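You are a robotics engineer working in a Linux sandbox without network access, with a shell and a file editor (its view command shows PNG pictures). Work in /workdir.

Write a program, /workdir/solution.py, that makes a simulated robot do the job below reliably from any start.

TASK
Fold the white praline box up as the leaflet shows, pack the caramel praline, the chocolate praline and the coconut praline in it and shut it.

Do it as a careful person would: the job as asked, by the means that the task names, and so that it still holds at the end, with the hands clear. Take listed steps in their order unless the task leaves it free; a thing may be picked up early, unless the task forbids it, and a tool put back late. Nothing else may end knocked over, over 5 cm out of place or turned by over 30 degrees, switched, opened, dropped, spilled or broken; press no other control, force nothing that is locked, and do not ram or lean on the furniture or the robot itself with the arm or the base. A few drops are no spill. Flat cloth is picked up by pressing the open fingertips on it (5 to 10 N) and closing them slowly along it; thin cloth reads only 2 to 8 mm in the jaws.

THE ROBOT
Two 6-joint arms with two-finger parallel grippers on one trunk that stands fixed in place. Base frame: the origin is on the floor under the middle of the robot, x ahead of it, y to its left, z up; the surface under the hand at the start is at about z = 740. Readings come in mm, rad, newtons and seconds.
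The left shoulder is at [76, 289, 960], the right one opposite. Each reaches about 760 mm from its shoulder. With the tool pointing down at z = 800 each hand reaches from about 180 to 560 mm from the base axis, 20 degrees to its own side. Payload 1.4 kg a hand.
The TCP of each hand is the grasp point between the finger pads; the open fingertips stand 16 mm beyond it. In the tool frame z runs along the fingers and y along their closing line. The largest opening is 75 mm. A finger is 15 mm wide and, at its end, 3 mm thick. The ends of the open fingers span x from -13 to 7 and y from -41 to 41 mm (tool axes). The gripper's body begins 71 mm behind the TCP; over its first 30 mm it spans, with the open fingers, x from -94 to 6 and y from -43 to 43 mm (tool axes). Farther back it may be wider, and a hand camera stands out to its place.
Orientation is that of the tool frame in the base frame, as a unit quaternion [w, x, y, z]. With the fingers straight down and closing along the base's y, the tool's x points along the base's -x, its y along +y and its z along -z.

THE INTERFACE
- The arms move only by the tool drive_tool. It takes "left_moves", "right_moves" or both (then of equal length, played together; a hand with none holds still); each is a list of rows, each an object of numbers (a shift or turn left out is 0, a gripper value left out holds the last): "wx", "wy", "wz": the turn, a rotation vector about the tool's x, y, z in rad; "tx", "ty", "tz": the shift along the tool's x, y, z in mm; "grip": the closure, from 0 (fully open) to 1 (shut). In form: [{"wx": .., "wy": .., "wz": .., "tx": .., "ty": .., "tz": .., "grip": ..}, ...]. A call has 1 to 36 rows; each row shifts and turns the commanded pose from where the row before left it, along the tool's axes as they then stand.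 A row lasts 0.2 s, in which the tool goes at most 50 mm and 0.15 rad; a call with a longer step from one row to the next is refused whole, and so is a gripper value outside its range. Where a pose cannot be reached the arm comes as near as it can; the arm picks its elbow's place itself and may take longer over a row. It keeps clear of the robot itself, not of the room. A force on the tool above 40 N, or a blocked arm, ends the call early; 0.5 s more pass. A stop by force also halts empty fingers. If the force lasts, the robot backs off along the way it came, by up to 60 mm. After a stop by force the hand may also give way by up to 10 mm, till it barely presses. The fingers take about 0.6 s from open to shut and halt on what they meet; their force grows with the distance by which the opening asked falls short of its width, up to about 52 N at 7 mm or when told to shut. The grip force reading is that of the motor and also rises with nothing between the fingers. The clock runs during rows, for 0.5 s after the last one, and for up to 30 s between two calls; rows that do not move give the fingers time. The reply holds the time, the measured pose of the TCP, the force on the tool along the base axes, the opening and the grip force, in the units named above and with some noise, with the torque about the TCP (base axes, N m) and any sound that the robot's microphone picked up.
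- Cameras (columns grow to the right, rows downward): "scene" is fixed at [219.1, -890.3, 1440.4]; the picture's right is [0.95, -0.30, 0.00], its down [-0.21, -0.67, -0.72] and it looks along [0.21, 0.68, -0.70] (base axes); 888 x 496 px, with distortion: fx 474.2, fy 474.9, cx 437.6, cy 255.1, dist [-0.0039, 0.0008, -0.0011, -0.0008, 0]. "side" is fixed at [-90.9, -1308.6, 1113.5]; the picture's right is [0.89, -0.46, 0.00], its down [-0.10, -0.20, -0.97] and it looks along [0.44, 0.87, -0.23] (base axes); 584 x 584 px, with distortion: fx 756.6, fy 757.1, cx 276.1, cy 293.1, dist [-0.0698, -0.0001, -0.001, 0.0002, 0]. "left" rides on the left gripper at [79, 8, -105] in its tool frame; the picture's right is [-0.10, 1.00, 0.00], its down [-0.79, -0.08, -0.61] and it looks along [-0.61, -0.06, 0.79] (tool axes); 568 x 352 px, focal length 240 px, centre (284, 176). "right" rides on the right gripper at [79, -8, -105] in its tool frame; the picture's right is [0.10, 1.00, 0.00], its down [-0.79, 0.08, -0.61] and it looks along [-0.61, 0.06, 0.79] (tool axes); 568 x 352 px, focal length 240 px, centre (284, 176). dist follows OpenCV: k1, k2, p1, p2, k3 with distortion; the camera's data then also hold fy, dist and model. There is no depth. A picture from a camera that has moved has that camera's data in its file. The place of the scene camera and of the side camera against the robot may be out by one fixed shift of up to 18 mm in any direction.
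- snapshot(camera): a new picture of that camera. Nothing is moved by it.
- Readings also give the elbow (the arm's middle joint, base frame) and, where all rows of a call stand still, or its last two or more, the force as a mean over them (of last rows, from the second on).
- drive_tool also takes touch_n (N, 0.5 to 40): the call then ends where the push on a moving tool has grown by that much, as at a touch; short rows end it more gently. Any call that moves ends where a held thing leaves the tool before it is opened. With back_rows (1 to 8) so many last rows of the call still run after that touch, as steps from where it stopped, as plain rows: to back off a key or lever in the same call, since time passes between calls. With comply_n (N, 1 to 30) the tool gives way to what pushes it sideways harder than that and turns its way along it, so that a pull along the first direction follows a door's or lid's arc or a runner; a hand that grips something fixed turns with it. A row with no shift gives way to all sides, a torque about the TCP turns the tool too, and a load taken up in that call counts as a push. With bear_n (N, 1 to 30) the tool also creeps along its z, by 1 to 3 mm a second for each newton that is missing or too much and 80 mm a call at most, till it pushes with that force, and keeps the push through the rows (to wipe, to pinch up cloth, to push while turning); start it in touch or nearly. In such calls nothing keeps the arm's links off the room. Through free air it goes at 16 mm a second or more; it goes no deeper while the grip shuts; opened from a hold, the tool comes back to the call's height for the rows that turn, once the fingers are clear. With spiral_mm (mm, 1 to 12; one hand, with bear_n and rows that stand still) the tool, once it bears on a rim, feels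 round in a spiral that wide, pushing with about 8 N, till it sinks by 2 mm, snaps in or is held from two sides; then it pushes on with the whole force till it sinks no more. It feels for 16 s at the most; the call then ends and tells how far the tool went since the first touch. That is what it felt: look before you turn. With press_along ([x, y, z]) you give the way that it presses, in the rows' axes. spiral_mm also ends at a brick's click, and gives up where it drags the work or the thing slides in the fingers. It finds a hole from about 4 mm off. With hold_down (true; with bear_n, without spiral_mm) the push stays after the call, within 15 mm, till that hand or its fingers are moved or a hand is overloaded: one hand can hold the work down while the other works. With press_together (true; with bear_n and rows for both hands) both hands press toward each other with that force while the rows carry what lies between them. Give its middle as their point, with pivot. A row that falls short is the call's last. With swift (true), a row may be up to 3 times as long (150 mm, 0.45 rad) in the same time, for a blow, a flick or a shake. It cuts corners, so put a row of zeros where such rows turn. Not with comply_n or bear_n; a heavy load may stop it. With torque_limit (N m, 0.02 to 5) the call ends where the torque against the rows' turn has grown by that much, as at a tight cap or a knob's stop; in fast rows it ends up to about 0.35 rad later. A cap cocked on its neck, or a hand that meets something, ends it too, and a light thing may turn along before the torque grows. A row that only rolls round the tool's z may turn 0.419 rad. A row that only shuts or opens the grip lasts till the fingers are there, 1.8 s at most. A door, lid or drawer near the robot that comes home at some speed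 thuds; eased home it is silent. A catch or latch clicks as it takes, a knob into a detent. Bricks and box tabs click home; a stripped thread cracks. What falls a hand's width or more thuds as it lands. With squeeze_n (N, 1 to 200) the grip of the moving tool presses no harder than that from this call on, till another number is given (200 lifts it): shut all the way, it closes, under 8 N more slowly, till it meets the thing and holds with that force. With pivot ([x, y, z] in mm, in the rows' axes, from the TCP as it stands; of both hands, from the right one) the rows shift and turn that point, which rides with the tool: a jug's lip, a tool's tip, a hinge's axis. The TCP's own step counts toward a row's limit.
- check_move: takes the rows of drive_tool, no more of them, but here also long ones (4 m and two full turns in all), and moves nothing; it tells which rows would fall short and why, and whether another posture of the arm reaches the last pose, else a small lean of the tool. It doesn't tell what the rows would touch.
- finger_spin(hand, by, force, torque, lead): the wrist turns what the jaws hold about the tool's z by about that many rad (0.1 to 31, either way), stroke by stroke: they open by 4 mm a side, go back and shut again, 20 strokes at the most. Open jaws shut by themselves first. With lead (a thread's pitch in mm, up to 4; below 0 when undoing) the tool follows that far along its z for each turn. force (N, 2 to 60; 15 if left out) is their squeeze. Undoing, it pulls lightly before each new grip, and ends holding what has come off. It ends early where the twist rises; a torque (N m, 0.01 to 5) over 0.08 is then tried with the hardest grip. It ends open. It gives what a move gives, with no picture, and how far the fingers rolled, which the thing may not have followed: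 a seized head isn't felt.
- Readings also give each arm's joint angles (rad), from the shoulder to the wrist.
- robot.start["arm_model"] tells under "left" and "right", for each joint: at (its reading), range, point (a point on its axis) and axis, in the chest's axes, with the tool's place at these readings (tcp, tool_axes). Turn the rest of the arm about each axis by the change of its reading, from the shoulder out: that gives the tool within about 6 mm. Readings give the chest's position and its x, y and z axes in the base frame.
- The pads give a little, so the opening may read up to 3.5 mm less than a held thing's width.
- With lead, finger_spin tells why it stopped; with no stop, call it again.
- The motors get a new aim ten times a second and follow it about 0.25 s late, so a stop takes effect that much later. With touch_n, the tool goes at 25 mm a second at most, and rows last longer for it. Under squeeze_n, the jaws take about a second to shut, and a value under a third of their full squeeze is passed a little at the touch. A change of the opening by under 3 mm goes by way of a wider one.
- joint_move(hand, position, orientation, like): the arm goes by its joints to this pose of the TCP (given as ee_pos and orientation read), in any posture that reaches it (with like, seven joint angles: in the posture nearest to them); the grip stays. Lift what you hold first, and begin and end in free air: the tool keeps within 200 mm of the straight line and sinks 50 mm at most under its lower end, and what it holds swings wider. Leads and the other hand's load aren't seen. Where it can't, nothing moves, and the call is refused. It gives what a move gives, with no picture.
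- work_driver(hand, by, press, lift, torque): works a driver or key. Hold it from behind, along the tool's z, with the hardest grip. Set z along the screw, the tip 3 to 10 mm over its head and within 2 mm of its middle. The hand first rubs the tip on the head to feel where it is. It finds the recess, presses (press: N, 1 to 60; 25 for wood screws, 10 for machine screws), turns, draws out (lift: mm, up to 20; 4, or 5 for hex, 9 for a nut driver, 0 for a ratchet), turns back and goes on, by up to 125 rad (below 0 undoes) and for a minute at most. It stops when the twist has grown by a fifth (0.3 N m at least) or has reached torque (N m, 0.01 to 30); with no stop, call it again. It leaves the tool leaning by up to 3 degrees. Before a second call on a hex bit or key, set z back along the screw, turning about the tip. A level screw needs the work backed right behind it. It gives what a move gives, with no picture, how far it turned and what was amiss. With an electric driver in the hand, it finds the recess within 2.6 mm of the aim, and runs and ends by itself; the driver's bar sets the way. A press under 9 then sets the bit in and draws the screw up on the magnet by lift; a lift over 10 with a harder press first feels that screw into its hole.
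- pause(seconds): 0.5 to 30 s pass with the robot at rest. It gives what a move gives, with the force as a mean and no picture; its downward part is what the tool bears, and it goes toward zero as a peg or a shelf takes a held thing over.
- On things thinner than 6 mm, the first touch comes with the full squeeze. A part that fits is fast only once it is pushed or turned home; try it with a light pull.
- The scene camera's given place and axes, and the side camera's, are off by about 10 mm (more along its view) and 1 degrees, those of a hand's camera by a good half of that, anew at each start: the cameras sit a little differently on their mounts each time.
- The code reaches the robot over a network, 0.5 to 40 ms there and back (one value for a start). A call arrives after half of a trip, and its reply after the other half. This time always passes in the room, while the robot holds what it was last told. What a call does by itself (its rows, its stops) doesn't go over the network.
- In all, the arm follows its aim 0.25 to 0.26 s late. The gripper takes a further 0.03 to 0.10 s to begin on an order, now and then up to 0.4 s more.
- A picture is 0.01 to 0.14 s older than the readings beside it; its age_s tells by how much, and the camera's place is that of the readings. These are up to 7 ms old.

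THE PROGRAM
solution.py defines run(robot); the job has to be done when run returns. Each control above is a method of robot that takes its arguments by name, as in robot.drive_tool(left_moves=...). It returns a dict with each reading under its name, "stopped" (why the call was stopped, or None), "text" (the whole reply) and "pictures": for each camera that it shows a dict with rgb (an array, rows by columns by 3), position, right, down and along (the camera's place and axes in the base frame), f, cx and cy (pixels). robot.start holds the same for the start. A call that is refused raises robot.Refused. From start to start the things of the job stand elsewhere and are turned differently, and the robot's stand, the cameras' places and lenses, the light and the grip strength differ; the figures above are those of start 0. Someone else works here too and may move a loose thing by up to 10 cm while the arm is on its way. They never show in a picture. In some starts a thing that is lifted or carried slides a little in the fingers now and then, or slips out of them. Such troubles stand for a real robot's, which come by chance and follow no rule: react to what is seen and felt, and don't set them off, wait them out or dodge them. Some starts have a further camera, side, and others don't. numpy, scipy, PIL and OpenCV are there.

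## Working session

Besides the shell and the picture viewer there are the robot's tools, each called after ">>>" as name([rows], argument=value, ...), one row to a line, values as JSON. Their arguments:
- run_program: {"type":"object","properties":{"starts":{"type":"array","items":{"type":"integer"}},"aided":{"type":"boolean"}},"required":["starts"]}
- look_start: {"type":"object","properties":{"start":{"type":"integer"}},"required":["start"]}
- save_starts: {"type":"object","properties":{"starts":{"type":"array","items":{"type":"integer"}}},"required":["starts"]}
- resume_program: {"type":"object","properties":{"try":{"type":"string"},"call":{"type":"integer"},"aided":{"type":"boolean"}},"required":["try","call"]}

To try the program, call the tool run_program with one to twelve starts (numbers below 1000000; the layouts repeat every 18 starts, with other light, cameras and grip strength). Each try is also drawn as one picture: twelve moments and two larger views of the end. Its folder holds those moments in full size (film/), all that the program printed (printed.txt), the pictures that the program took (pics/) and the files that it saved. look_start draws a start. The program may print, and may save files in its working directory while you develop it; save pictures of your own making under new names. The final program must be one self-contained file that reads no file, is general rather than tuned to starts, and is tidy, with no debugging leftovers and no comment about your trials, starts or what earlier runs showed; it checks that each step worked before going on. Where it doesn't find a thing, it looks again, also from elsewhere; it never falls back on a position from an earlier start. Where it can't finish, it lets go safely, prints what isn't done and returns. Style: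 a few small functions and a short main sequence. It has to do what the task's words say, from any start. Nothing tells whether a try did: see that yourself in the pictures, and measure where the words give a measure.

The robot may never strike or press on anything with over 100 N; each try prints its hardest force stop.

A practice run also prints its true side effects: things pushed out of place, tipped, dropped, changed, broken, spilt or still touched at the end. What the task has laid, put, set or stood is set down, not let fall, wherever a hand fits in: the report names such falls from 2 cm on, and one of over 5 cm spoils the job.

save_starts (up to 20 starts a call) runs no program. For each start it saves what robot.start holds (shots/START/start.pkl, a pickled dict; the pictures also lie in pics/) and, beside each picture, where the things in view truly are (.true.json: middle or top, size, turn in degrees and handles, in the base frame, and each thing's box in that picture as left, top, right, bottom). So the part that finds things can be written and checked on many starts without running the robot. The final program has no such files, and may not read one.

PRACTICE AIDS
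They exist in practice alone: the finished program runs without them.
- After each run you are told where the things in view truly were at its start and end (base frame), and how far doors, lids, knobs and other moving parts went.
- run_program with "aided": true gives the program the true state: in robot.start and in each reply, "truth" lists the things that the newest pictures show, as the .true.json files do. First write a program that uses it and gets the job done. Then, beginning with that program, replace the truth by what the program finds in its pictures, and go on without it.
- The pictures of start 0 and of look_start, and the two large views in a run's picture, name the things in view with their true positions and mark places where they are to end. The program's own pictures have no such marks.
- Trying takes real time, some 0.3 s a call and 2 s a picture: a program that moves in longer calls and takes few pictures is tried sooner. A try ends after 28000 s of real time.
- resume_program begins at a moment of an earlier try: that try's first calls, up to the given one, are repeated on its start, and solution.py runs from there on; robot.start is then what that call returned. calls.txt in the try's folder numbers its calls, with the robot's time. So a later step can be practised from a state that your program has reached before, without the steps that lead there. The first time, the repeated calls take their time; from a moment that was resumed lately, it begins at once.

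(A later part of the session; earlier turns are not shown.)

View /workdir/view/a.png

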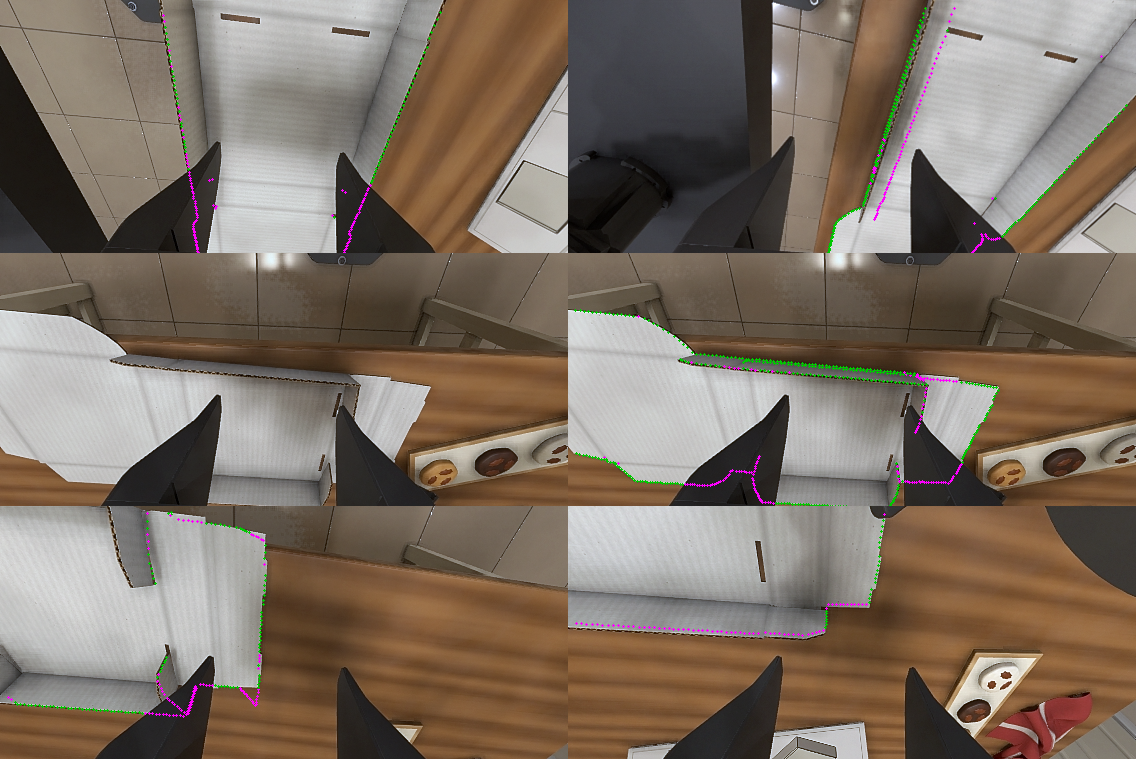

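```bash
cd /workdir; wc -l src/*.py; cat src/p1_arm.py src/p2_box.py
```

```text
   69 src/dev.py
    4 src/ed.py
   17 src/ev.py
   65 src/fake.py
    4 src/main.py
   13 src/main_seq.py
   11 src/mk.py
   19 src/o.py
  281 src/p1_arm.py
  100 src/p2_box.py
  339 src/p3_see.py
   12 src/p3_truth.py
  522 src/p4_task.py
   23 src/pics.py
   10 src/scratch.py
    8 src/t1.py
    3 src/t2.py
   47 src/vt.py
 1547 total
"""Folds the praline box, packs the three pralines and shuts it.

Units are mm, degrees and newtons. A hand's pose is that of the point between its fingertips.
"""
import re
from collections import namedtuple
from contextlib import contextmanager
from itertools import product

import cv2
import numpy as np
from numpy.linalg import inv, norm
from scipy.optimize import least_squares
from scipy.spatial import ConvexHull
from scipy.spatial.transform import Rotation

TABLE = 740.0
UP = np.array([0, 0, 1.0])
DOWN = np.diag([1.0, -1.0, -1.0])


class Failed(Exception):
    """A move, a grip or a whole step of the job did not work."""


# ---------------------------------------------------------------- geometry

def cos(degrees):
    return np.cos(np.radians(degrees))


def sin(degrees):
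    return np.sin(np.radians(degrees))


def dot(a, b):
    return (a * b).sum(-1)


def unit(vectors):
    return vectors / (norm(vectors, axis=-1, keepdims=True) + 1e-9)


def rotation(vector):
    return cv2.Rodrigues(np.array(vector, float))[0]


def rotvec(matrix):
    return Rotation.from_matrix(matrix).as_rotvec()


def turn(x=0, y=0, z=0):
    return rotation(np.radians([x, y, z]))


def pose(point=(0, 0, 0), axes=np.eye(3)):
    frame = np.eye(4)
    frame[:3, :3], frame[:3, 3] = axes, point
    return frame


def carry(frame, points):
    return np.asarray(points, float) @ frame[:3, :3].T + frame[:3, 3]


def apart(a, b):
    """The shift and the rotation vector from pose a to pose b, in a's axes."""
    change = inv(a) @ b
    return change[:3, 3], rotvec(change[:3, :3])


def blend(a, b, share):
    shift, twist = apart(a, b)
    return a @ pose(shift * share, rotation(twist * share))


# ---------------------------------------------------------------- arms

JOINTS = [0, 1, 3, 4, 5, 6]
FINGERTIP = pose([0, 0, 16])
SERVO = np.array([78, 78, 78, 13, 13, 13.0])             # N m/rad
FLEX = np.radians([0.05, 0.05, 0.12, 0.6, 0.6, 0.6])     # rad/(N m), not in the readings
LAG = np.array([6.5, 14, 12, 11, 19, 11]) / 1000         # rad lost to friction
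PLAY = np.radians([0.15, 0, 0, 0.03, 0.14, 0.05])        # backlash behind the readings
NO_FORCE = np.zeros(3)

Step = namedtuple("Step", "pose gap force", defaults=[None, NO_FORCE])


class Arm:
    """One soft arm, commanded in true fingertip poses and pushing forces."""

    def __init__(self, robot, name):
        self.robot, self.name, self.reply, self.clicks = robot, name, robot.start, 0
        model = robot.start["arm_model"][name]
        chest = pose(robot.start["chest position"], np.transpose(robot.start["chest axes"]))
        self.zero, self.limits = np.array(model["at"])[JOINTS], np.array(model["range"])[JOINTS]
        self.points = carry(chest, model["point"])[JOINTS]
        self.axes = [chest[:3, :3] @ axis / norm(axis) for axis in np.array(model["axis"])[JOINTS]]
        self.tool = chest @ pose(model["tcp"], rotation(rotvec(np.transpose(model["tool_axes"])))) @ FINGERTIP
        self.base, self.offsets, self.slack = np.eye(4), np.zeros(6), np.zeros(6)
        self.command = self.chain(self.joints())[0]
        self.gap, self.asked, self.squeeze = self.opening(), self.opening(), None
        self.aim, self.force, self.lead = self.command, NO_FORCE, np.zeros(6)

    def joints(self):
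        return np.array(self.reply[self.name + "_joint angles"])[JOINTS]

    def opening(self):
        return self.reply[self.name + "_opening"]

    def chain(self, joints):
        """The hand's pose, and a point and the axis of each joint."""
        frame, points, axes = np.eye(4), [], []
        for point, axis, angle in zip(self.points, self.axes, joints - self.zero):
            points.append(carry(frame, point))
            axes.append(frame[:3, :3] @ axis)
            spin = rotation(axis * angle)
            frame = frame @ pose(point - spin @ point, spin)
        return frame @ self.tool, np.array(points), np.array(axes)

    def solve(self, goal, joints=None):
        """True joint angles for a true pose, and how far they are from their limits (below 0: no reach)."""
        goal, joints = inv(self.base) @ goal, np.array(self.zero if joints is None else joints)
        for _ in range(40):
            hand, points, axes = self.chain(joints)
            error = np.r_[(goal[:3, 3] - hand[:3, 3]) / 300, rotvec(goal[:3, :3] @ hand[:3, :3].T)]
            if abs(error).max() < 2e-4:
                joints[5] = (joints[5] + np.pi) % (2 * np.pi) - np.pi
                return joints, min(*(joints - self.limits[:, 0]), *(self.limits[:, 1] - joints), joints[2] - 0.25)
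            slope = np.hstack([np.cross(axes, hand[:3, 3] - points) / 300, axes])
            change = np.linalg.solve(slope @ slope.T + 1e-4 * np.eye(6), slope @ error)
            joints += change * min(1, 0.4 / abs(change).max())
            joints[2] = np.clip(joints[2], 0.25, 3.1)
        return joints, -1

    def reaches(self, goal, margin=0.05):
        corners = carry(goal, [[x, y, z] for x in (-90, 0) for y in (-50, 50) for z in (-105, -165, -235)] + [[95, 0, -125]])
        on_platform = (corners[:, 0] < 165) & (corners[:, 2] < 925) & (corners[:, 2] > 835)
        return not on_platform.any() and self.solve(goal)[1] > margin

    def sag(self, joints):
        """How far the arm's weight bends each joint beyond its reading."""
        hand, points, axes = self.chain(joints)
        centres = [*(points[1:4] + points[2:5]) / 2, points[4], carry(hand, [-37, 0, -145])]
        torque = np.zeros(6)
        for count, (centre, kg) in enumerate(zip(centres, (1.47, 0.98, 0.47, 0.4, 0.95)), 2):
            torque[:count] -= np.cross(axes[:count], centre - points[:count])[:, 2] * kg * 0.00981
        return FLEX * torque

    def true_pose(self, joints):
        return self.base @ self.chain(joints + self.offsets + self.sag(joints))[0]

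    def now(self):
        return self.true_pose(self.joints())

    def order(self, joints, force=NO_FORCE, side=0.0):
        """The pose to command so that the joints come to these true angles while the hand pushes."""
        hand, points, axes = self.chain(joints)
        torque = np.cross(axes, carry(hand, [0, side, 0]) - points) @ force / 1000
        return self.chain(joints - self.offsets - self.sag(joints) + self.lead + torque * (1 / SERVO + FLEX / 2))[0]

    def travel(self, goal, gap=None):
        """Goes through free air by the joints."""
        joints, margin = self.solve(goal)
        if margin < 0:
            raise Failed(f"the {self.name} hand cannot reach {goal[:3, 3].round()}")
        change = joints - self.offsets - self.sag(joints) - self.joints()
        self.lead, self.slack = np.clip(change, -LAG, LAG), PLAY * np.tanh(change / 0.03)
        command = self.order(joints)
        tcp = command @ inv(FINGERTIP)
        try:
            self.reply = self.robot.joint_move(
                hand=self.name, position=tcp[:3, 3].tolist(), like=np.insert(joints, 2, 0).tolist(),
                orientation=np.roll(Rotation.from_matrix(tcp[:3, :3]).as_quat(), 1).tolist())
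            self.command, self.aim, self.force = command, goal, NO_FORCE
        except self.robot.Refused:
            way = np.linspace(self.solve(self.aim, self.joints())[0], joints, 8)
            self.move([Step(self.base @ self.chain(angles)[0]) for angles in way], 200, 38)
        if gap is not None and abs(gap - self.gap) > 3:
            self.move([Step(goal, gap)])
        self.settle()

    def settle(self):
        """In free air: takes the pose where friction has left the arm as the start of the next move."""
        wanted = self.solve(self.aim, self.joints())[0]
        self.aim = self.now()
        self.lead += wanted - self.solve(self.aim, wanted)[0]

    def move(self, steps, speed=120, spin=28, finger=0):
        """Follows the steps with one fingertip (finger -1 or 1) or their middle (0). A step with a gap ends a hold."""
        last = Step(self.aim @ pose([0, finger * self.gap / 2, 0]), self.gap, self.force)
        joints, plan = self.solve(self.aim, self.joints())[0], []
        for step in steps:
            jaws_move = step.gap is not None
            step = step if jaws_move else step._replace(gap=last.gap)
            shift, twist = apart(last.pose, step.pose)
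            seconds = max(norm(shift) / speed, np.degrees(norm(twist)) / spin,
                          abs(step.gap - last.gap) / (2 * speed), norm(step.force - last.force) / 20)
            for share in np.linspace(0, 1, int(seconds / 0.2 + 2))[1:]:
                gap = last.gap + (step.gap - last.gap) * share
                aim = blend(last.pose, step.pose, share) @ pose([0, -finger * gap / 2, 0])
                before, (joints, margin) = joints, self.solve(aim, joints)
                if margin < 0:
                    raise Failed(f"the {self.name} hand cannot reach {aim[:3, 3].round()}")
                plan.append((aim, joints, joints - before, gap, last.force + (step.force - last.force) * share,
                             jaws_move and not 0 < (1 - share) * abs(step.gap - last.gap) <= 3.1))
            last = step
        orders, squeeze = [], self.squeeze
        for self.aim, joints, change, self.gap, self.force, jaws_move in plan:
            self.lead, grip = np.clip(self.lead + 5 * change, -LAG, LAG), {}
            if jaws_move and abs(self.gap - self.asked) > 3.1:
                self.asked, self.squeeze = np.clip(self.gap, 0, 75), None
                grip = {"grip": float(1 - self.asked / 75)}
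            orders.append((self.order(joints, self.force, finger * self.gap / 2), grip))
        self.drive(orders, squeeze)

    def row_toward(self, command):
        """The next row on the way to a command, and whether it gets there."""
        start = self.command @ inv(FINGERTIP)
        shift, twist = apart(start, command @ inv(FINGERTIP))
        count = int(max(norm(shift) / 48, norm(twist) / 0.14)) + 1
        self.command = start @ pose(shift / count, rotation(twist / count)) @ FINGERTIP
        return dict(zip(("tx", "ty", "tz", "wx", "wy", "wz"), (np.r_[shift, twist] / count).round(7).tolist())), count == 1

    def drive(self, orders, squeeze):
        """Sends the orders. Card that only brushes out from between the fingers stops a call, but not the move."""
        while orders:
            rows, left = [], []
            while orders and len(rows) < 36:
                row, there = self.row_toward(orders[0][0])
                rows.append(row | orders[0][1])
                left.append(orders)
                orders = orders[there:]
            self.take(self.robot.drive_tool(**{self.name + "_moves": rows}, squeeze_n=squeeze or 200))
            stop = self.reply["stopped"] or ("out of reach" if "out of reach" in self.reply["text"] else "")
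            if stop:
                self.command = self.chain(self.joints())[0]
                if "left the tool" in stop and not (self.squeeze and f"({self.name} hand)" in stop):
                    orders = left[min(int(re.search(r"\d+", stop + " 36")[0]), len(left)) - 1]
                    continue
                self.aim, self.gap, self.force, self.lead, orders = self.now(), self.opening(), NO_FORCE, np.zeros(6), []
                if "left the tool" not in stop:
                    raise Failed(f"the {self.name} arm: {stop}")
        if self.squeeze:
            self.gap = self.opening()

    def take(self, reply):
        self.reply, self.clicks = reply, self.clicks + reply["text"].count("click")

    def shut(self, squeeze=200, finger=0):
        """Squeezes the jaws while one finger, or their middle, stays in place. Gives the width held."""
        before, self.squeeze, self.asked = self.gap, squeeze, 0
        self.drive([(self.command, {"grip": 1.0})] + [(self.command, {})] * 4, squeeze)
        self.aim = self.aim @ pose([0, finger * (before - self.gap) / 2, 0])
        return self.gap

    def wait(self, seconds):
        self.take(self.robot.pause(seconds=seconds))

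    def withdraw(self, height=110, gap=None):
        """Draws the fingers back to this height over the table, leaning where the reach asks for it."""
        rise = max(TABLE + height - self.aim[2, 3], 0)
        first = pose([0, 0, min(rise, 45)]) @ self.aim
        self.move([Step(self.leaning(first), gap), Step(self.leaning(pose([0, 0, rise]) @ self.aim))])

    def leaning(self, goal, margin=0.05):
        """The pose itself, or else the least lean of it toward the shoulder that is in reach."""
        out = goal[:2, 3] - self.points[0, :2]
        for lean in range(0, 50, 4):
            leant = pose(goal[:3, 3], turn(*np.array([out[1], -out[0]]) * lean / norm(out)) @ goal[:3, :3])
            if self.solve(leant)[1] > margin:
                return leant
        raise Failed(f"the {self.name} hand cannot reach {goal[:3, 3].round()}")

    def approach(self, goal, gap, height=110):
        """Travels to above the pose and comes down to it."""
        self.travel(self.leaning(pose([0, 0, max(TABLE + height - goal[2, 3], 20)]) @ goal))
        self.move([Step(self.leaning(goal, 0.01), gap)])
        self.settle()

# ---------------------------------------------------------------- the box

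# The flat blank in the box's frame: x toward the front wall, y toward the near side.
Panel = namedtuple("Panel", "parent hinge heading width outline")
CARD = 3.0


def whole(half):
    return half + [(x, -y) for x, y in half[::-1]]


def side_panels(side, sign):
    """The side, its ears and the lid's wing on one half of the blank."""
    panels = {
        "side": ("base", (0, 96.5), 90, 49.8, [(100, 96.5), (100, 146.3), (-96.7, 146.3), (-96.7, 96.5)]),
        "front ear": (side + " side", (100, 96.5), 0, 60,
                      [(100, 98.5), (160.4, 98.5), (160.4, 134), (141, 144.4), (100, 144.4)]),
        "back ear": (side + " side", (-96.7, 96.5), 180, 57,
                     [(-96.7, 144.4), (-133.4, 144.4), (-153.3, 134.4), (-153.3, 98.5), (-96.7, 98.5)]),
        "wing": ("lid", (-255, 91.8), 90, 42, [(-155, 91.8), (-160.5, 103.5), (-171, 115), (-184.5, 125),
                                               (-200.6, 133.8), (-319.3, 133.8), (-334.8, 91.8)])}
    return {f"{side} {name}": Panel(parent, (x, sign * y), sign * heading, width, (np.array(outline) * [1, sign])[::sign])
            for name, (parent, (x, y), heading, width, outline) in panels.items()}


PANELS = {
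    "base": Panel(None, (0, 0), 0, 0, whole([(-100, -96.5), (103.2, -96.5)])),
    "front wall": Panel("base", (103.2, 0), 0, 50.2, whole([(103.2, -93.5), (153.4, -93.5)])),
    "wall top": Panel("front wall", (153.4, 0), 0, 6.6, whole([(153.4, -93.5), (160, -93.3)])),
    "inner wall": Panel("wall top", (160, 0), 0, 47, whole(
        [(160, -93.3), (207, -90), (207, -70), (209.5, -68), (209.5, -37), (207, -35)])),
    "back wall": Panel("base", (-100, 0), 180, 50, whole([(-150, -93.5), (-100, -93.5)])),
    "lid": Panel("back wall", (-150, 0), 180, 192.5, whole([(-342.5, -91.8), (-150, -91.8)])),
    "tuck flap": Panel("lid", (-342.5, 0), 180, 41, whole([(-383.4, -75.7), (-342.5, -87)])),
    **side_panels("near", 1), **side_panels("far", -1)}
CREASES = {name: pose([*panel.hinge, CARD / 2], turn(z=panel.heading)) for name, panel in PANELS.items() if panel.parent}
BOUNDS = {name: ConvexHull(panel.outline).equations for name, panel in PANELS.items()}


def rim_points():
    """Points along all panels' outlines: their panel, place, direction and whether the card is cut there."""
    rim = []
    for name, panel in PANELS.items():
        corners = np.c_[panel.outline, np.full(len(panel.outline), CARD / 2)]
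        creases = [inv(crease) for other, crease in CREASES.items() if name in (other, PANELS[other].parent)]
        for a, b in zip(corners, np.roll(corners, -1, 0)):
            cut, way = all(abs(carry(crease, (a + b) / 2)[0]) > 1 for crease in creases), (b - a) / norm(b - a)
            rim += [(name, point, way, cut) for point in np.linspace(a + 3 * way, b - 3 * way, round(norm(b - a) / 4 - 1))]
    return [np.array(column) for column in zip(*rim)]


RIM_PANEL, RIM_PLACE, RIM_WAY, RIM_CUT = rim_points()
RIM_INDEX = np.array([list(PANELS).index(name) for name in RIM_PANEL])
WHOLE_RIM = np.ones(len(RIM_INDEX), bool)


def hanging_from(names):
    """Marks the rim points that move with these creases."""
    moved = set(names)
    for name, panel in PANELS.items():
        if panel.parent in moved:
            moved.add(name)
    return np.isin(RIM_PANEL, list(moved))


class Box(dict):
    """Where the box lies (x, y, heading) and the angle of each crease."""

    def frames(self):
        """For each panel, the pose that takes the flat blank's coordinates to the room."""
        frames = {"base": pose([self["x"], self["y"], TABLE + self.get("lift", 0)], turn(z=self["heading"]))}
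        for name, crease in CREASES.items():
            frames[name] = frames[PANELS[name].parent] @ crease @ pose(axes=turn(y=-self[name])) @ inv(crease)
        return frames

    def frame(self, name="base"):
        return self.frames()[name]

    def hinge(self, name):
        """A crease in the room: x across it and outward, z up from the panel that carries it."""
        return self.frame(PANELS[name].parent) @ CREASES[name]

    def rim(self, eye):
        """The rim points on the faces turned to an eye, the rim's direction, and the way out of the panel."""
        frames = np.array(list(self.frames().values()))[RIM_INDEX]
        points = np.einsum("nij,nj->ni", frames[:, :3, :3], RIM_PLACE) + frames[:, :3, 3]
        ways, normals = np.einsum("nij,nj->ni", frames[:, :3, :3], RIM_WAY), frames[:, :3, 2]
        return points + CARD / 2 * normals * np.sign(dot(normals, eye - points))[:, None], ways, np.cross(ways, normals)

    def depth(self, eye, points):
        """How far from the eye the rays to these points meet the card."""
        rays, nearest = unit(points - eye), np.full(len(points), np.inf)
        for name, frame in self.frames().items():
            origin, local = carry(inv(frame), eye), rays @ frame[:3, :3]
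            far = (CARD / 2 - origin[2]) / (local[:, 2] + 1e-12)
            inside = (np.c_[origin[:2] + far[:, None] * local[:, :2], np.ones(len(far))] @ BOUNDS[name].T).max(1) < 1
            nearest = np.where(inside & (far > 0), np.minimum(far, nearest), nearest)
        return nearest
```

```bash
cd /workdir; cat src/p3_see.py
```

```text
# ---------------------------------------------------------------- seeing

PLACE = ["x", "y", "heading"]
WORK_X, WORK_Y = 400, -200      # where the right hand reaches all round the box
BOTH_HANDS_Y = -130             # where the left hand reaches into it too
PLAN = np.stack(np.meshgrid(np.arange(0, 900, 4.0), np.arange(-900, 600, 4.0), [TABLE], indexing="ij"), -1)[:, :, 0]
FINGER_ENDS = np.array([[5.6, -38.8, -2], [5.6, 38.8, -2]])
RING = np.array([[cos(angle), sin(angle), 0] for angle in range(0, 360, 15)])
FLAWS = np.array([5, 5, 7, 0.6, 0.6, 0.6,  1.5, 2, 2, 4, 2, 3,  25, 8, 8, 0.4, 1, 0.3])     # likely sizes

Edges = namedtuple("Edges", "index pixels normals")


def sample(image, pixels):
    pixels = np.clip(pixels, -9, 9999).astype(np.float32)
    return cv2.remap(image, pixels[..., 0], pixels[..., 1], cv2.INTER_LINEAR)


def stuff(colours):
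    """Which colours are of card, of wood and of the dark robot."""
    red, brown = colours[..., 0], colours[..., 2] < 0.7 * colours[..., 0]
    dark = (red < 0.2) | (~brown & (red < 0.36))
    return ~brown & ~dark, brown & ~dark, dark


class View:
    """A hand camera's picture, balanced so that card is white."""

    def __init__(self, picture, joints, camera):
        rgb, self.joints, self.camera = picture["rgb"], joints, camera
        self.image = np.float32(rgb / np.median(rgb[rgb[..., 2] >= np.percentile(rgb[..., 2], 88)], 0))
        self.focal, self.centre = picture["f"], np.array([picture["cx"], picture["cy"]]) - 0.5

    def pixels(self, points):
        local = carry(inv(self.camera), points)
        return self.centre + self.focal * local[..., :2] / np.maximum(local[..., 2:], 1)

    def colours(self, points):
        return sample(self.image, self.pixels(points))

    def expected(self, box, among):
        """The box's edges that should show: its outline, and cut edges that face the camera."""
        eye, index = self.camera[:3, 3], np.flatnonzero(among)
        points, ways, outs = (column[index] for column in box.rim(eye))
        across = unit(np.cross(ways, points - eye))
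        across *= np.sign(dot(across, outs))[:, None]
        pixels = self.pixels(points)
        normals = unit(self.pixels(points + ways) - pixels)[:, ::-1] * [1, -1]
        normals *= np.sign(dot(normals, self.pixels(points + across) - pixels))[:, None]
        shown = np.isinf(box.depth(eye, points + 4 * across)) | RIM_CUT[index] & (dot(outs, unit(eye - points)) > 0.4)
        shown &= (box.depth(eye, points) > norm(points - eye, axis=1) - 4) & (dot(across, outs) > 0.06)
        shown &= (abs(pixels - self.centre) < self.centre - 6).all(1)
        return Edges(index[shown], pixels[shown], normals[shown])

    def match(self, box, among, reach):
        """The edges found within reach pixels of the expected ones, how far off, and how many were sought."""
        index, pixels, normals = self.expected(box, among)
        steps = np.arange(-reach - 5, reach + 5.1, 0.5)
        colours = sample(self.image, np.vstack([pixels[:, None] + steps[:, None] * normals[:, None],
                                                np.zeros((1, len(steps), 2))]))[:-1]
        (card, _, dark), blue = stuff(colours), colours[..., 2]
        drop, hidden = -np.gradient(blue, axis=1), np.roll(dark, -10, 1) & np.roll(dark, -7, 1)
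        real = np.roll(card, 4, 1) & ~hidden & (np.roll(blue, -3, 1) < 0.82 * np.roll(blue, 3, 1))
        real &= (drop >= np.roll(drop, 1, 1)) & (drop >= np.roll(drop, -1, 1)) & (abs(steps) <= reach)
        near = (real * drop / (1 + 2 * (steps / reach) ** 2)).argmax(1)[:, None] + np.arange(-2, 3)
        weights = np.maximum(np.take_along_axis(drop, near, 1), 1e-4) ** 2
        off, found = dot(weights, steps[near]) / weights.sum(1), real.any(1)
        sought = found | ~(hidden | np.roll(dark, 4, 1))[:, len(steps) // 2]
        return Edges(index[found], (pixels + off[:, None] * normals)[found], normals[found]), off[found], sought.sum()

    def support(self, box, among, reach=2.5):
        """How many rim points the picture bears out, less a charge for those it does not."""
        _, off, sought = self.match(box, among, reach)
        return np.sum(1 / (1 + (off / (0.6 * reach)) ** 2)) - 0.35 * sought

    def misfit(self, points, edges):
        return dot(self.pixels(points[edges.index]) - edges.pixels, edges.normals)

    def fit(self, box, keys, among, reaches):
        """The box with these of its values fitted to the picture's edges."""
        def errors(values):
            points = Box(box, **dict(zip(keys, values))).rim(self.camera[:3, 3])[0]
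            return np.r_[self.misfit(points, edges), np.repeat((values - before) / leeway, 100)]

        leeway = [20 if key == "lift" else 100 for key in keys]
        for reach in reaches:
            edges, before = self.match(box, among, reach)[0], [box[key] for key in keys]
            box = Box(box, **dict(zip(keys, least_squares(errors, before, loss="cauchy", f_scale=reach / 4, ftol=1e-3).x)))
        return box

    def guesses(self, box, distance, swing):
        """The box itself, then the places within a distance and a swing of it where its silhouette fits best."""
        yield box
        card, wood, _ = np.float32(stuff(self.colours(PLAN)))
        shape = np.float32(np.isfinite(box.depth(self.camera[:3, 3], PLAN.reshape(-1, 3)))).reshape(card.shape)
        middle, angles, scores = (np.array([box["y"], box["x"]]) - PLAN[0, 0, 1::-1]) / 4, np.arange(-swing, swing + 1, 3.0), []
        for angle in angles:
            move = cv2.getRotationMatrix2D(tuple(middle), angle, 1)
            move[:, 2] += 110 - middle
            inside = cv2.warpAffine(shape, move, (221, 221))
            around = cv2.dilate(inside, np.ones((13, 13))) - inside
            scores.append(sum(cv2.filter2D(image, -1, weights, borderType=cv2.BORDER_CONSTANT)
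                              for image, weights in ((card, 0.3 * inside - 0.5 * around), (wood, around - inside))))
        scores = np.where(norm(PLAN[..., :2] - [box["x"], box["y"]], axis=2) < distance, scores, -np.inf)
        for _ in range(12):
            turned, *spot = np.unravel_index(scores.argmax(), scores.shape)
            x, y, _ = PLAN[tuple(spot)]
            yield Box(box, x=x, y=y, heading=box["heading"] + angles[turned])
            scores[max(turned - 4, 0):turned + 5, norm(PLAN[..., :2] - [x, y], axis=2) < 50] = -np.inf

    def share(self, box, among):
        """The share of the expected edges that the picture shows."""
        _, off, sought = self.match(box, among, 2)
        return len(off) / max(sought, 60)

    def track(self, box, names):
        """The box as it lies now, with the named creases measured anew, or None."""
        steady = ~hanging_from(names)
        fits = [self.with_angles(self.fit(box, PLACE, steady, (5, 3)), names)]
        for guess in self.guesses(box, 150, 30):
            fits.append(self.fit(guess, PLACE, steady, (18, 12, 8, 4, 3)))
            box = max(fits, key=lambda fit: self.support(fit, steady) + 3 * (fit is fits[0]))
            if self.share(box, steady) > 0.75:
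                break
        box = box if box is fits[0] else self.with_angles(box, names)
        folded = [name for name in CREASES if name in names or abs(box[name]) > 5]
        box = self.fit(Box(box, lift=0), PLACE + ["lift"] + folded, WHOLE_RIM, (5, 3, 2))
        if self.share(box, WHOLE_RIM) > 0.55 and len(self.match(box, ~steady, 2)[1]) > 8:
            return Box(box, lift=0)

    def with_angles(self, box, names):
        """The box with the angles of the named creases that fit the picture best."""
        moving, step = hanging_from(names), 3 * len(names)
        ranges = [range(-42 if "ear" in name else 0, 133 if name == "inner wall" else 112, step) for name in names]
        scanned = sorted((Box(box, **dict(zip(names, angles))) for angles in product(*ranges)),
                         key=lambda box: -self.support(box, moving, step))
        fits = (self.fit(box, names, moving, (step + 2, 3)) for box in scanned[:step] + [box])
        return max(fits, key=lambda fit: self.support(fit, WHOLE_RIM))

    def blank_edges(self, blank):
        """Finds the flat blank from a camera whose place is in doubt: where it seems to lie and its edges, or None."""
        def errors(change):
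            self.camera = before @ pose(change[:3], turn(*change[3:] / 5))
            return np.r_[self.misfit(points, edges), change * reach / 100]

        given = self.camera
        for guess in list(self.guesses(blank, 320, 60))[1:6]:
            points = guess.rim(given[:3, 3])[0]
            for reach in (30, 20, 14, 10, 6, 3, 2):
                before, edges = self.camera, self.match(guess, WHOLE_RIM, reach)[0]
                errors(least_squares(errors, np.zeros(6), loss="cauchy", f_scale=reach / 5).x)
            share, self.camera = self.share(guess, WHOLE_RIM), given
            if share > 0.75 and len(edges.index) > 150:
                return guess, edges

    def roundness(self, centres):
        """How much of a praline's rim shows round each of these points."""
        sight, best = (centres - self.camera[:3, 3])[:, None], 0
        rim = centres[:, None] + 5 * np.tanh(-4 * dot(RING, sight) / sight[..., 2])[..., None] * UP
        logs = cv2.GaussianBlur(np.log(self.image + 0.1), None, 1)
        for radius in (24.5, 27.5):
            pixels = self.pixels(rim + radius * RING)
            u, v = np.moveaxis(unit(self.pixels(rim + radius * RING + np.roll(RING, 6, 0)) - pixels)[..., None], -2, 0)
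            right, down = (sample(cv2.Sobel(logs, -1, *way) / 8, pixels) for way in ((1, 0), (0, 1)))
            across, along = norm(right * v - down * u, axis=-1), norm(right * u + down * v, axis=-1)
            best = np.maximum(best, (across - 1.5 * along) / (across + 0.02))
        return best.mean(1)

    def almonds(self, centres):
        """How much darker three almonds are than the praline's top between them."""
        shade = np.log(self.colours(centres[:, None] + 14 * RING + 9 * UP)[..., 1] + 0.1).reshape(-1, 3, 8)
        middle = np.log(self.colours(centres[:, None] + 3 * RING[::8] + 9 * UP)[..., 1] + 0.1).min(1, keepdims=True)
        return np.clip((np.minimum(np.roll(shade.min(1), 4, 1), middle) - shade.max(1)).max(1), 0, 0.35)

    def pralines(self):
        """The middles of the pralines in view, by name."""
        centres, found = PLAN[40:, 120:].reshape(-1, 3)[::2] + 17 * UP, {}
        scores = self.roundness(centres) + self.almonds(centres)
        for _ in range(8):
            near = centres[scores.argmax()] + np.mgrid[-5:6, -5:6, :1].reshape(3, -1).T
            fine = self.roundness(near) + self.almonds(near)
            centre = near[fine > fine.max() - 0.08].mean(0)
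            scores[norm(centres - centre, axis=1) < 45] = 0
            red, _, blue = np.median(self.colours(centre + 9 * UP + RING * [[[4]], [[20]]]), (0, 1))
            name = "chocolate" if self.almonds(near).max() < 0.18 else "coconut" if blue > 0.68 * red else "caramel"
            on_wood = stuff(self.colours(centre - 8 * UP + 39 * RING[None]))[1].mean() > 0.75
            if fine.max() > 0.76:
                found.setdefault(name, centre - 9 * UP * on_wood)
        return found


def finger_ends(views):
    """The pixels of the open fingertips, which stay dark in every view."""
    brightest = cv2.resize(np.max([view.image[100:205, :, 2] for view in views], 0), None, fx=4, fy=4)
    dark, ends = brightest < np.percentile(brightest[:, 640:1640], [3, 60]).mean(), []
    columns, middle = np.flatnonzero(dark[-40:].all(0)), dark.shape[1] // 2
    for inner in (columns[columns < middle].max(initial=99), columns[columns > middle].min(initial=2000)):
        labels = cv2.connectedComponents(np.uint8(dark[:, inner - 64:inner + 64]))[1]
        ends.append((np.argwhere(labels == labels[-1].max())[:200].mean(0)[::-1] + [inner - 64, 400]) / 4 - 0.375)
    return np.array(ends)


class SeeingArm(Arm):
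    """An arm and its camera. Views of the flat blank show how both differ from their given model."""

    def __init__(self, robot, name):
        super().__init__(robot, name)
        picture = robot.start["pictures"][name]
        axes = rotation(rotvec(np.transpose([picture[axis] for axis in ("right", "down", "along")])))
        self.given_mount = self.mount = inv(self.command) @ pose(picture["position"], axes)
        self.flaws = np.zeros(18)

    def view(self):
        self.wait(0.5)
        joints = self.joints() - self.slack
        return View(self.robot.snapshot(camera=self.name)["pictures"][self.name], joints, self.true_pose(joints) @ self.mount)

    def stand(self, x, y, height, facing=0, tilt=(0, 0)):
        ahead = np.degrees(np.arctan2(y - self.points[0, 1], x - self.points[0, 0]))
        facing = np.clip(facing, ahead - 110, ahead + 110)
        return self.leaning(pose([x, y, TABLE + height], turn(*tilt) @ turn(z=facing + 180) @ DOWN))

    def view_from(self, *stand):
        self.travel(self.stand(*stand), 75)
        return self.view()

    def park(self):
        self.travel(self.stand(330, 330 if self.name == "left" else -450, 200))

    def assume(self, flaws):
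        """Takes on these errors of the camera's mount, of the joints' readings and of the arm's base."""
        self.flaws, shoulder = flaws, pose(self.points[0])
        mount, offsets, base = (flaws * FLAWS).reshape(3, 6)
        self.mount, self.offsets = self.given_mount @ pose(mount[:3], turn(*mount[3:])), np.radians(offsets)
        self.base = shoulder @ pose(base[:3], turn(*base[3:])) @ inv(shoulder)

    def adjust(self, blank, keys, views, sightings):
        """Fits the arm's flaws and these values of the blank to the seen edges and fingertips."""
        def errors(values):
            self.assume(values[:18])
            blank.update(zip(keys, before + values[18:] * 200))
            for view in views:
                view.camera = self.true_pose(view.joints) @ self.mount
            tips = views[0].pixels(carry(views[0].camera @ inv(self.mount), FINGER_ENDS))
            return np.concatenate([view.misfit(blank.rim(view.camera[:3, 3])[0], edges) for view, edges in sightings]
                                  + [np.repeat(tips - ends, 100), np.repeat(values / 3, 100)])

        ends, before = finger_ends(views), np.array([blank[key] for key in keys])
        errors(least_squares(errors, np.r_[self.flaws, 0 * before], loss="soft_l1", max_nfev=12, ftol=1e-3).x)

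    def calibrate(self, blank, known, views):
        """Gives the blank's place if all views agree on it, or else None."""
        found = [(view, *sighting) for view in views[:4] if (sighting := view.blank_edges(blank))]
        if not found:
            return None
        blank, keys = (Box(blank), [name for name in CREASES if blank[name] > 5]) if known else (found[0][1], PLACE)
        self.adjust(blank, keys, views, [(view, edges) for view, _, edges in found])
        for reach in (16, 8, 4):
            self.adjust(blank, keys, views, [(view, view.match(blank, WHOLE_RIM, reach)[0]) for view in views])
        matches = [view.match(blank, WHOLE_RIM, 3) for view in views]
        if all(len(off) > 0.7 * sought - 15 for _, off, sought in matches):
            return blank
        self.assume(np.zeros(18))


# x, y, height, the way the camera faces and the hand's tilt; the left hand's x and y count from the box
RIGHT_STANDS = [(330, -230, 270, 0), (370, -20, 230, 90), (380, -340, 280, 90), (380, -200, 250, -90),
                (470, -350, 110, -90, (0, -30)), (310, -150, 120, -90), (380, -450, 130, 0, (-15, -20)),
                (380, -60, 130, 0, (20, 0)), (470, -260, 120, 90), (320, -300, 120, 90, (0, 25))]
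LEFT_STANDS = [(-20, 190, 230, -90), (-60, 170, 220, 0), (-20, 260, 200, -45), (0, 180, 110, -90, (-25, 0)),
               (-70, 170, 110, 0, (0, -15)), (-40, 180, 130, 35, (0, -15)), (-50, 400, 220, 0, (-10, 0))]
PRALINE_STANDS = [(390, 190, 260, 0), (290, 190, 240, 0), (490, 190, 220, 0, (0, -18)), (450, 60, 230, 70), (420, 330, 230, -70)]


class Cell:
    """The two arms and what they have seen of the table, the box and the pralines."""

    def __init__(self, robot):
        self.left, self.right = SeeingArm(robot, "left"), SeeingArm(robot, "right")
        self.box, self.edge, self.room, self.pralines = None, None, None, {}

    def calibrate(self, arm, stands):
        """Looks at the flat blank from all the stands; again, a little aside, if the views disagree."""
        for aside in (0, 20, -20):
            views = [arm.view_from(x, y + aside, *rest) for x, y, *rest in stands]
            unseen = Box(dict.fromkeys(CREASES, 0.0), x=WORK_X, y=WORK_Y, heading=90)
            if blank := arm.calibrate(self.box or unseen, bool(self.box), views):
                self.box = blank
                return views
        raise Failed(f"the {arm.name} camera does not find the flat blank")

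    def survey(self):
        """Finds the blank, the table's near edge, and for each spot the room to the next other thing."""
        self.left.park()
        colours = np.array([view.colours(PLAN) for view in self.calibrate(self.right, RIGHT_STANDS)[:4]])
        colours = np.ma.median(np.ma.array(colours, mask=np.stack([stuff(colours)[2]] * 3, -1)), 0)
        blank = np.isfinite(self.box.depth(1e5 * UP, PLAN.reshape(-1, 3))).reshape(PLAN.shape[:2])
        colours[cv2.dilate(np.uint8(blank), np.ones((7, 7))) > 0] = np.ma.masked
        x, y = PLAN[:, 0, 0], PLAN[0, :, 1]
        grey = (colours[..., 2] > 0.66 * colours[..., 0])[:, abs(y - WORK_Y) < 550].mean(1).filled(0) > 0.75
        self.edge = x[grey & (x < self.box["x"])].max(initial=150)
        taken = np.float32((colours[..., 2].filled(0) > 0.55) & (x[:, None] > self.edge + 12))
        taken = (cv2.medianBlur(taken, 3) > 0) & (cv2.blur(taken, (25, 25)) > 0.1)
        self.room = 4 * cv2.distanceTransform(np.uint8(~taken), cv2.DIST_L2, 5)

    def free_place(self, x, y, nearer=10):
        """The box set square, as close to (x, y) as the other things leave room; it may come so much nearer."""
        def cost(box):
            room = sample(self.room, (box.rim(1e5 * UP)[0][None, :, 1::-1] - PLAN[0, 0, 1::-1]) / 4).min()
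            return np.hypot(box["x"] - x, box["y"] - y) + 8 * max(28 - room, 0)

        return min((Box(self.box, x=x + dx, y=other, heading=90)
                    for dx in range(-nearer, 6, 5) for other in range(WORK_Y - 60, y + 41, 5)), key=cost)

    def look(self, arm, *names, height=140):
        """Measures the box's place and the named creases anew, looking along the last of them."""
        hinge, (best, other) = self.box.hinge(names[-1]), (-85, 65) if self.box[names[-1]] > 55 else (65, -85)
        if arm.aim[2, 3] < TABLE + height - 85:
            arm.withdraw(height - 60)
        for out, higher, turned in ((best, 0, 90), (other, 20, 90), (0, 50, 0), (best, 100, 60)):
            facing = (self.box["heading"] + PANELS[names[-1]].heading + turned + 45) % 180 - 45
            if facing > 45 and (arm.aim[1, 0] > 0 or facing > 105 or arm is self.left):
                facing -= 180
            x, y, _ = carry(hinge, [out, 0, 0])
            view = arm.view_from(x - 35 * cos(facing), y - 35 * sin(facing), min(height + higher, 290), facing)
            if box := view.track(self.box, names):
                self.box.update(box)
                return self.box
        raise Failed(f"the {names[-1]} cannot be made out")

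    def find(self, name):
        """The middle of a praline: looks where it was last seen, then over the left of the table and into the box."""
        last = [(self.pralines[name][0] - 20, self.pralines[name][1], 170)] if name in self.pralines else []
        for x, y, *rest in last + PRALINE_STANDS + [(self.box["x"] - 25, self.box["y"] + 40, 230)]:
            seen = self.left.view_from(min(x, 520), y, *rest).pralines()
            self.pralines.update(seen)
            if name in seen:
                return seen[name]
        raise Failed(f"the {name} praline is not to be seen")
```

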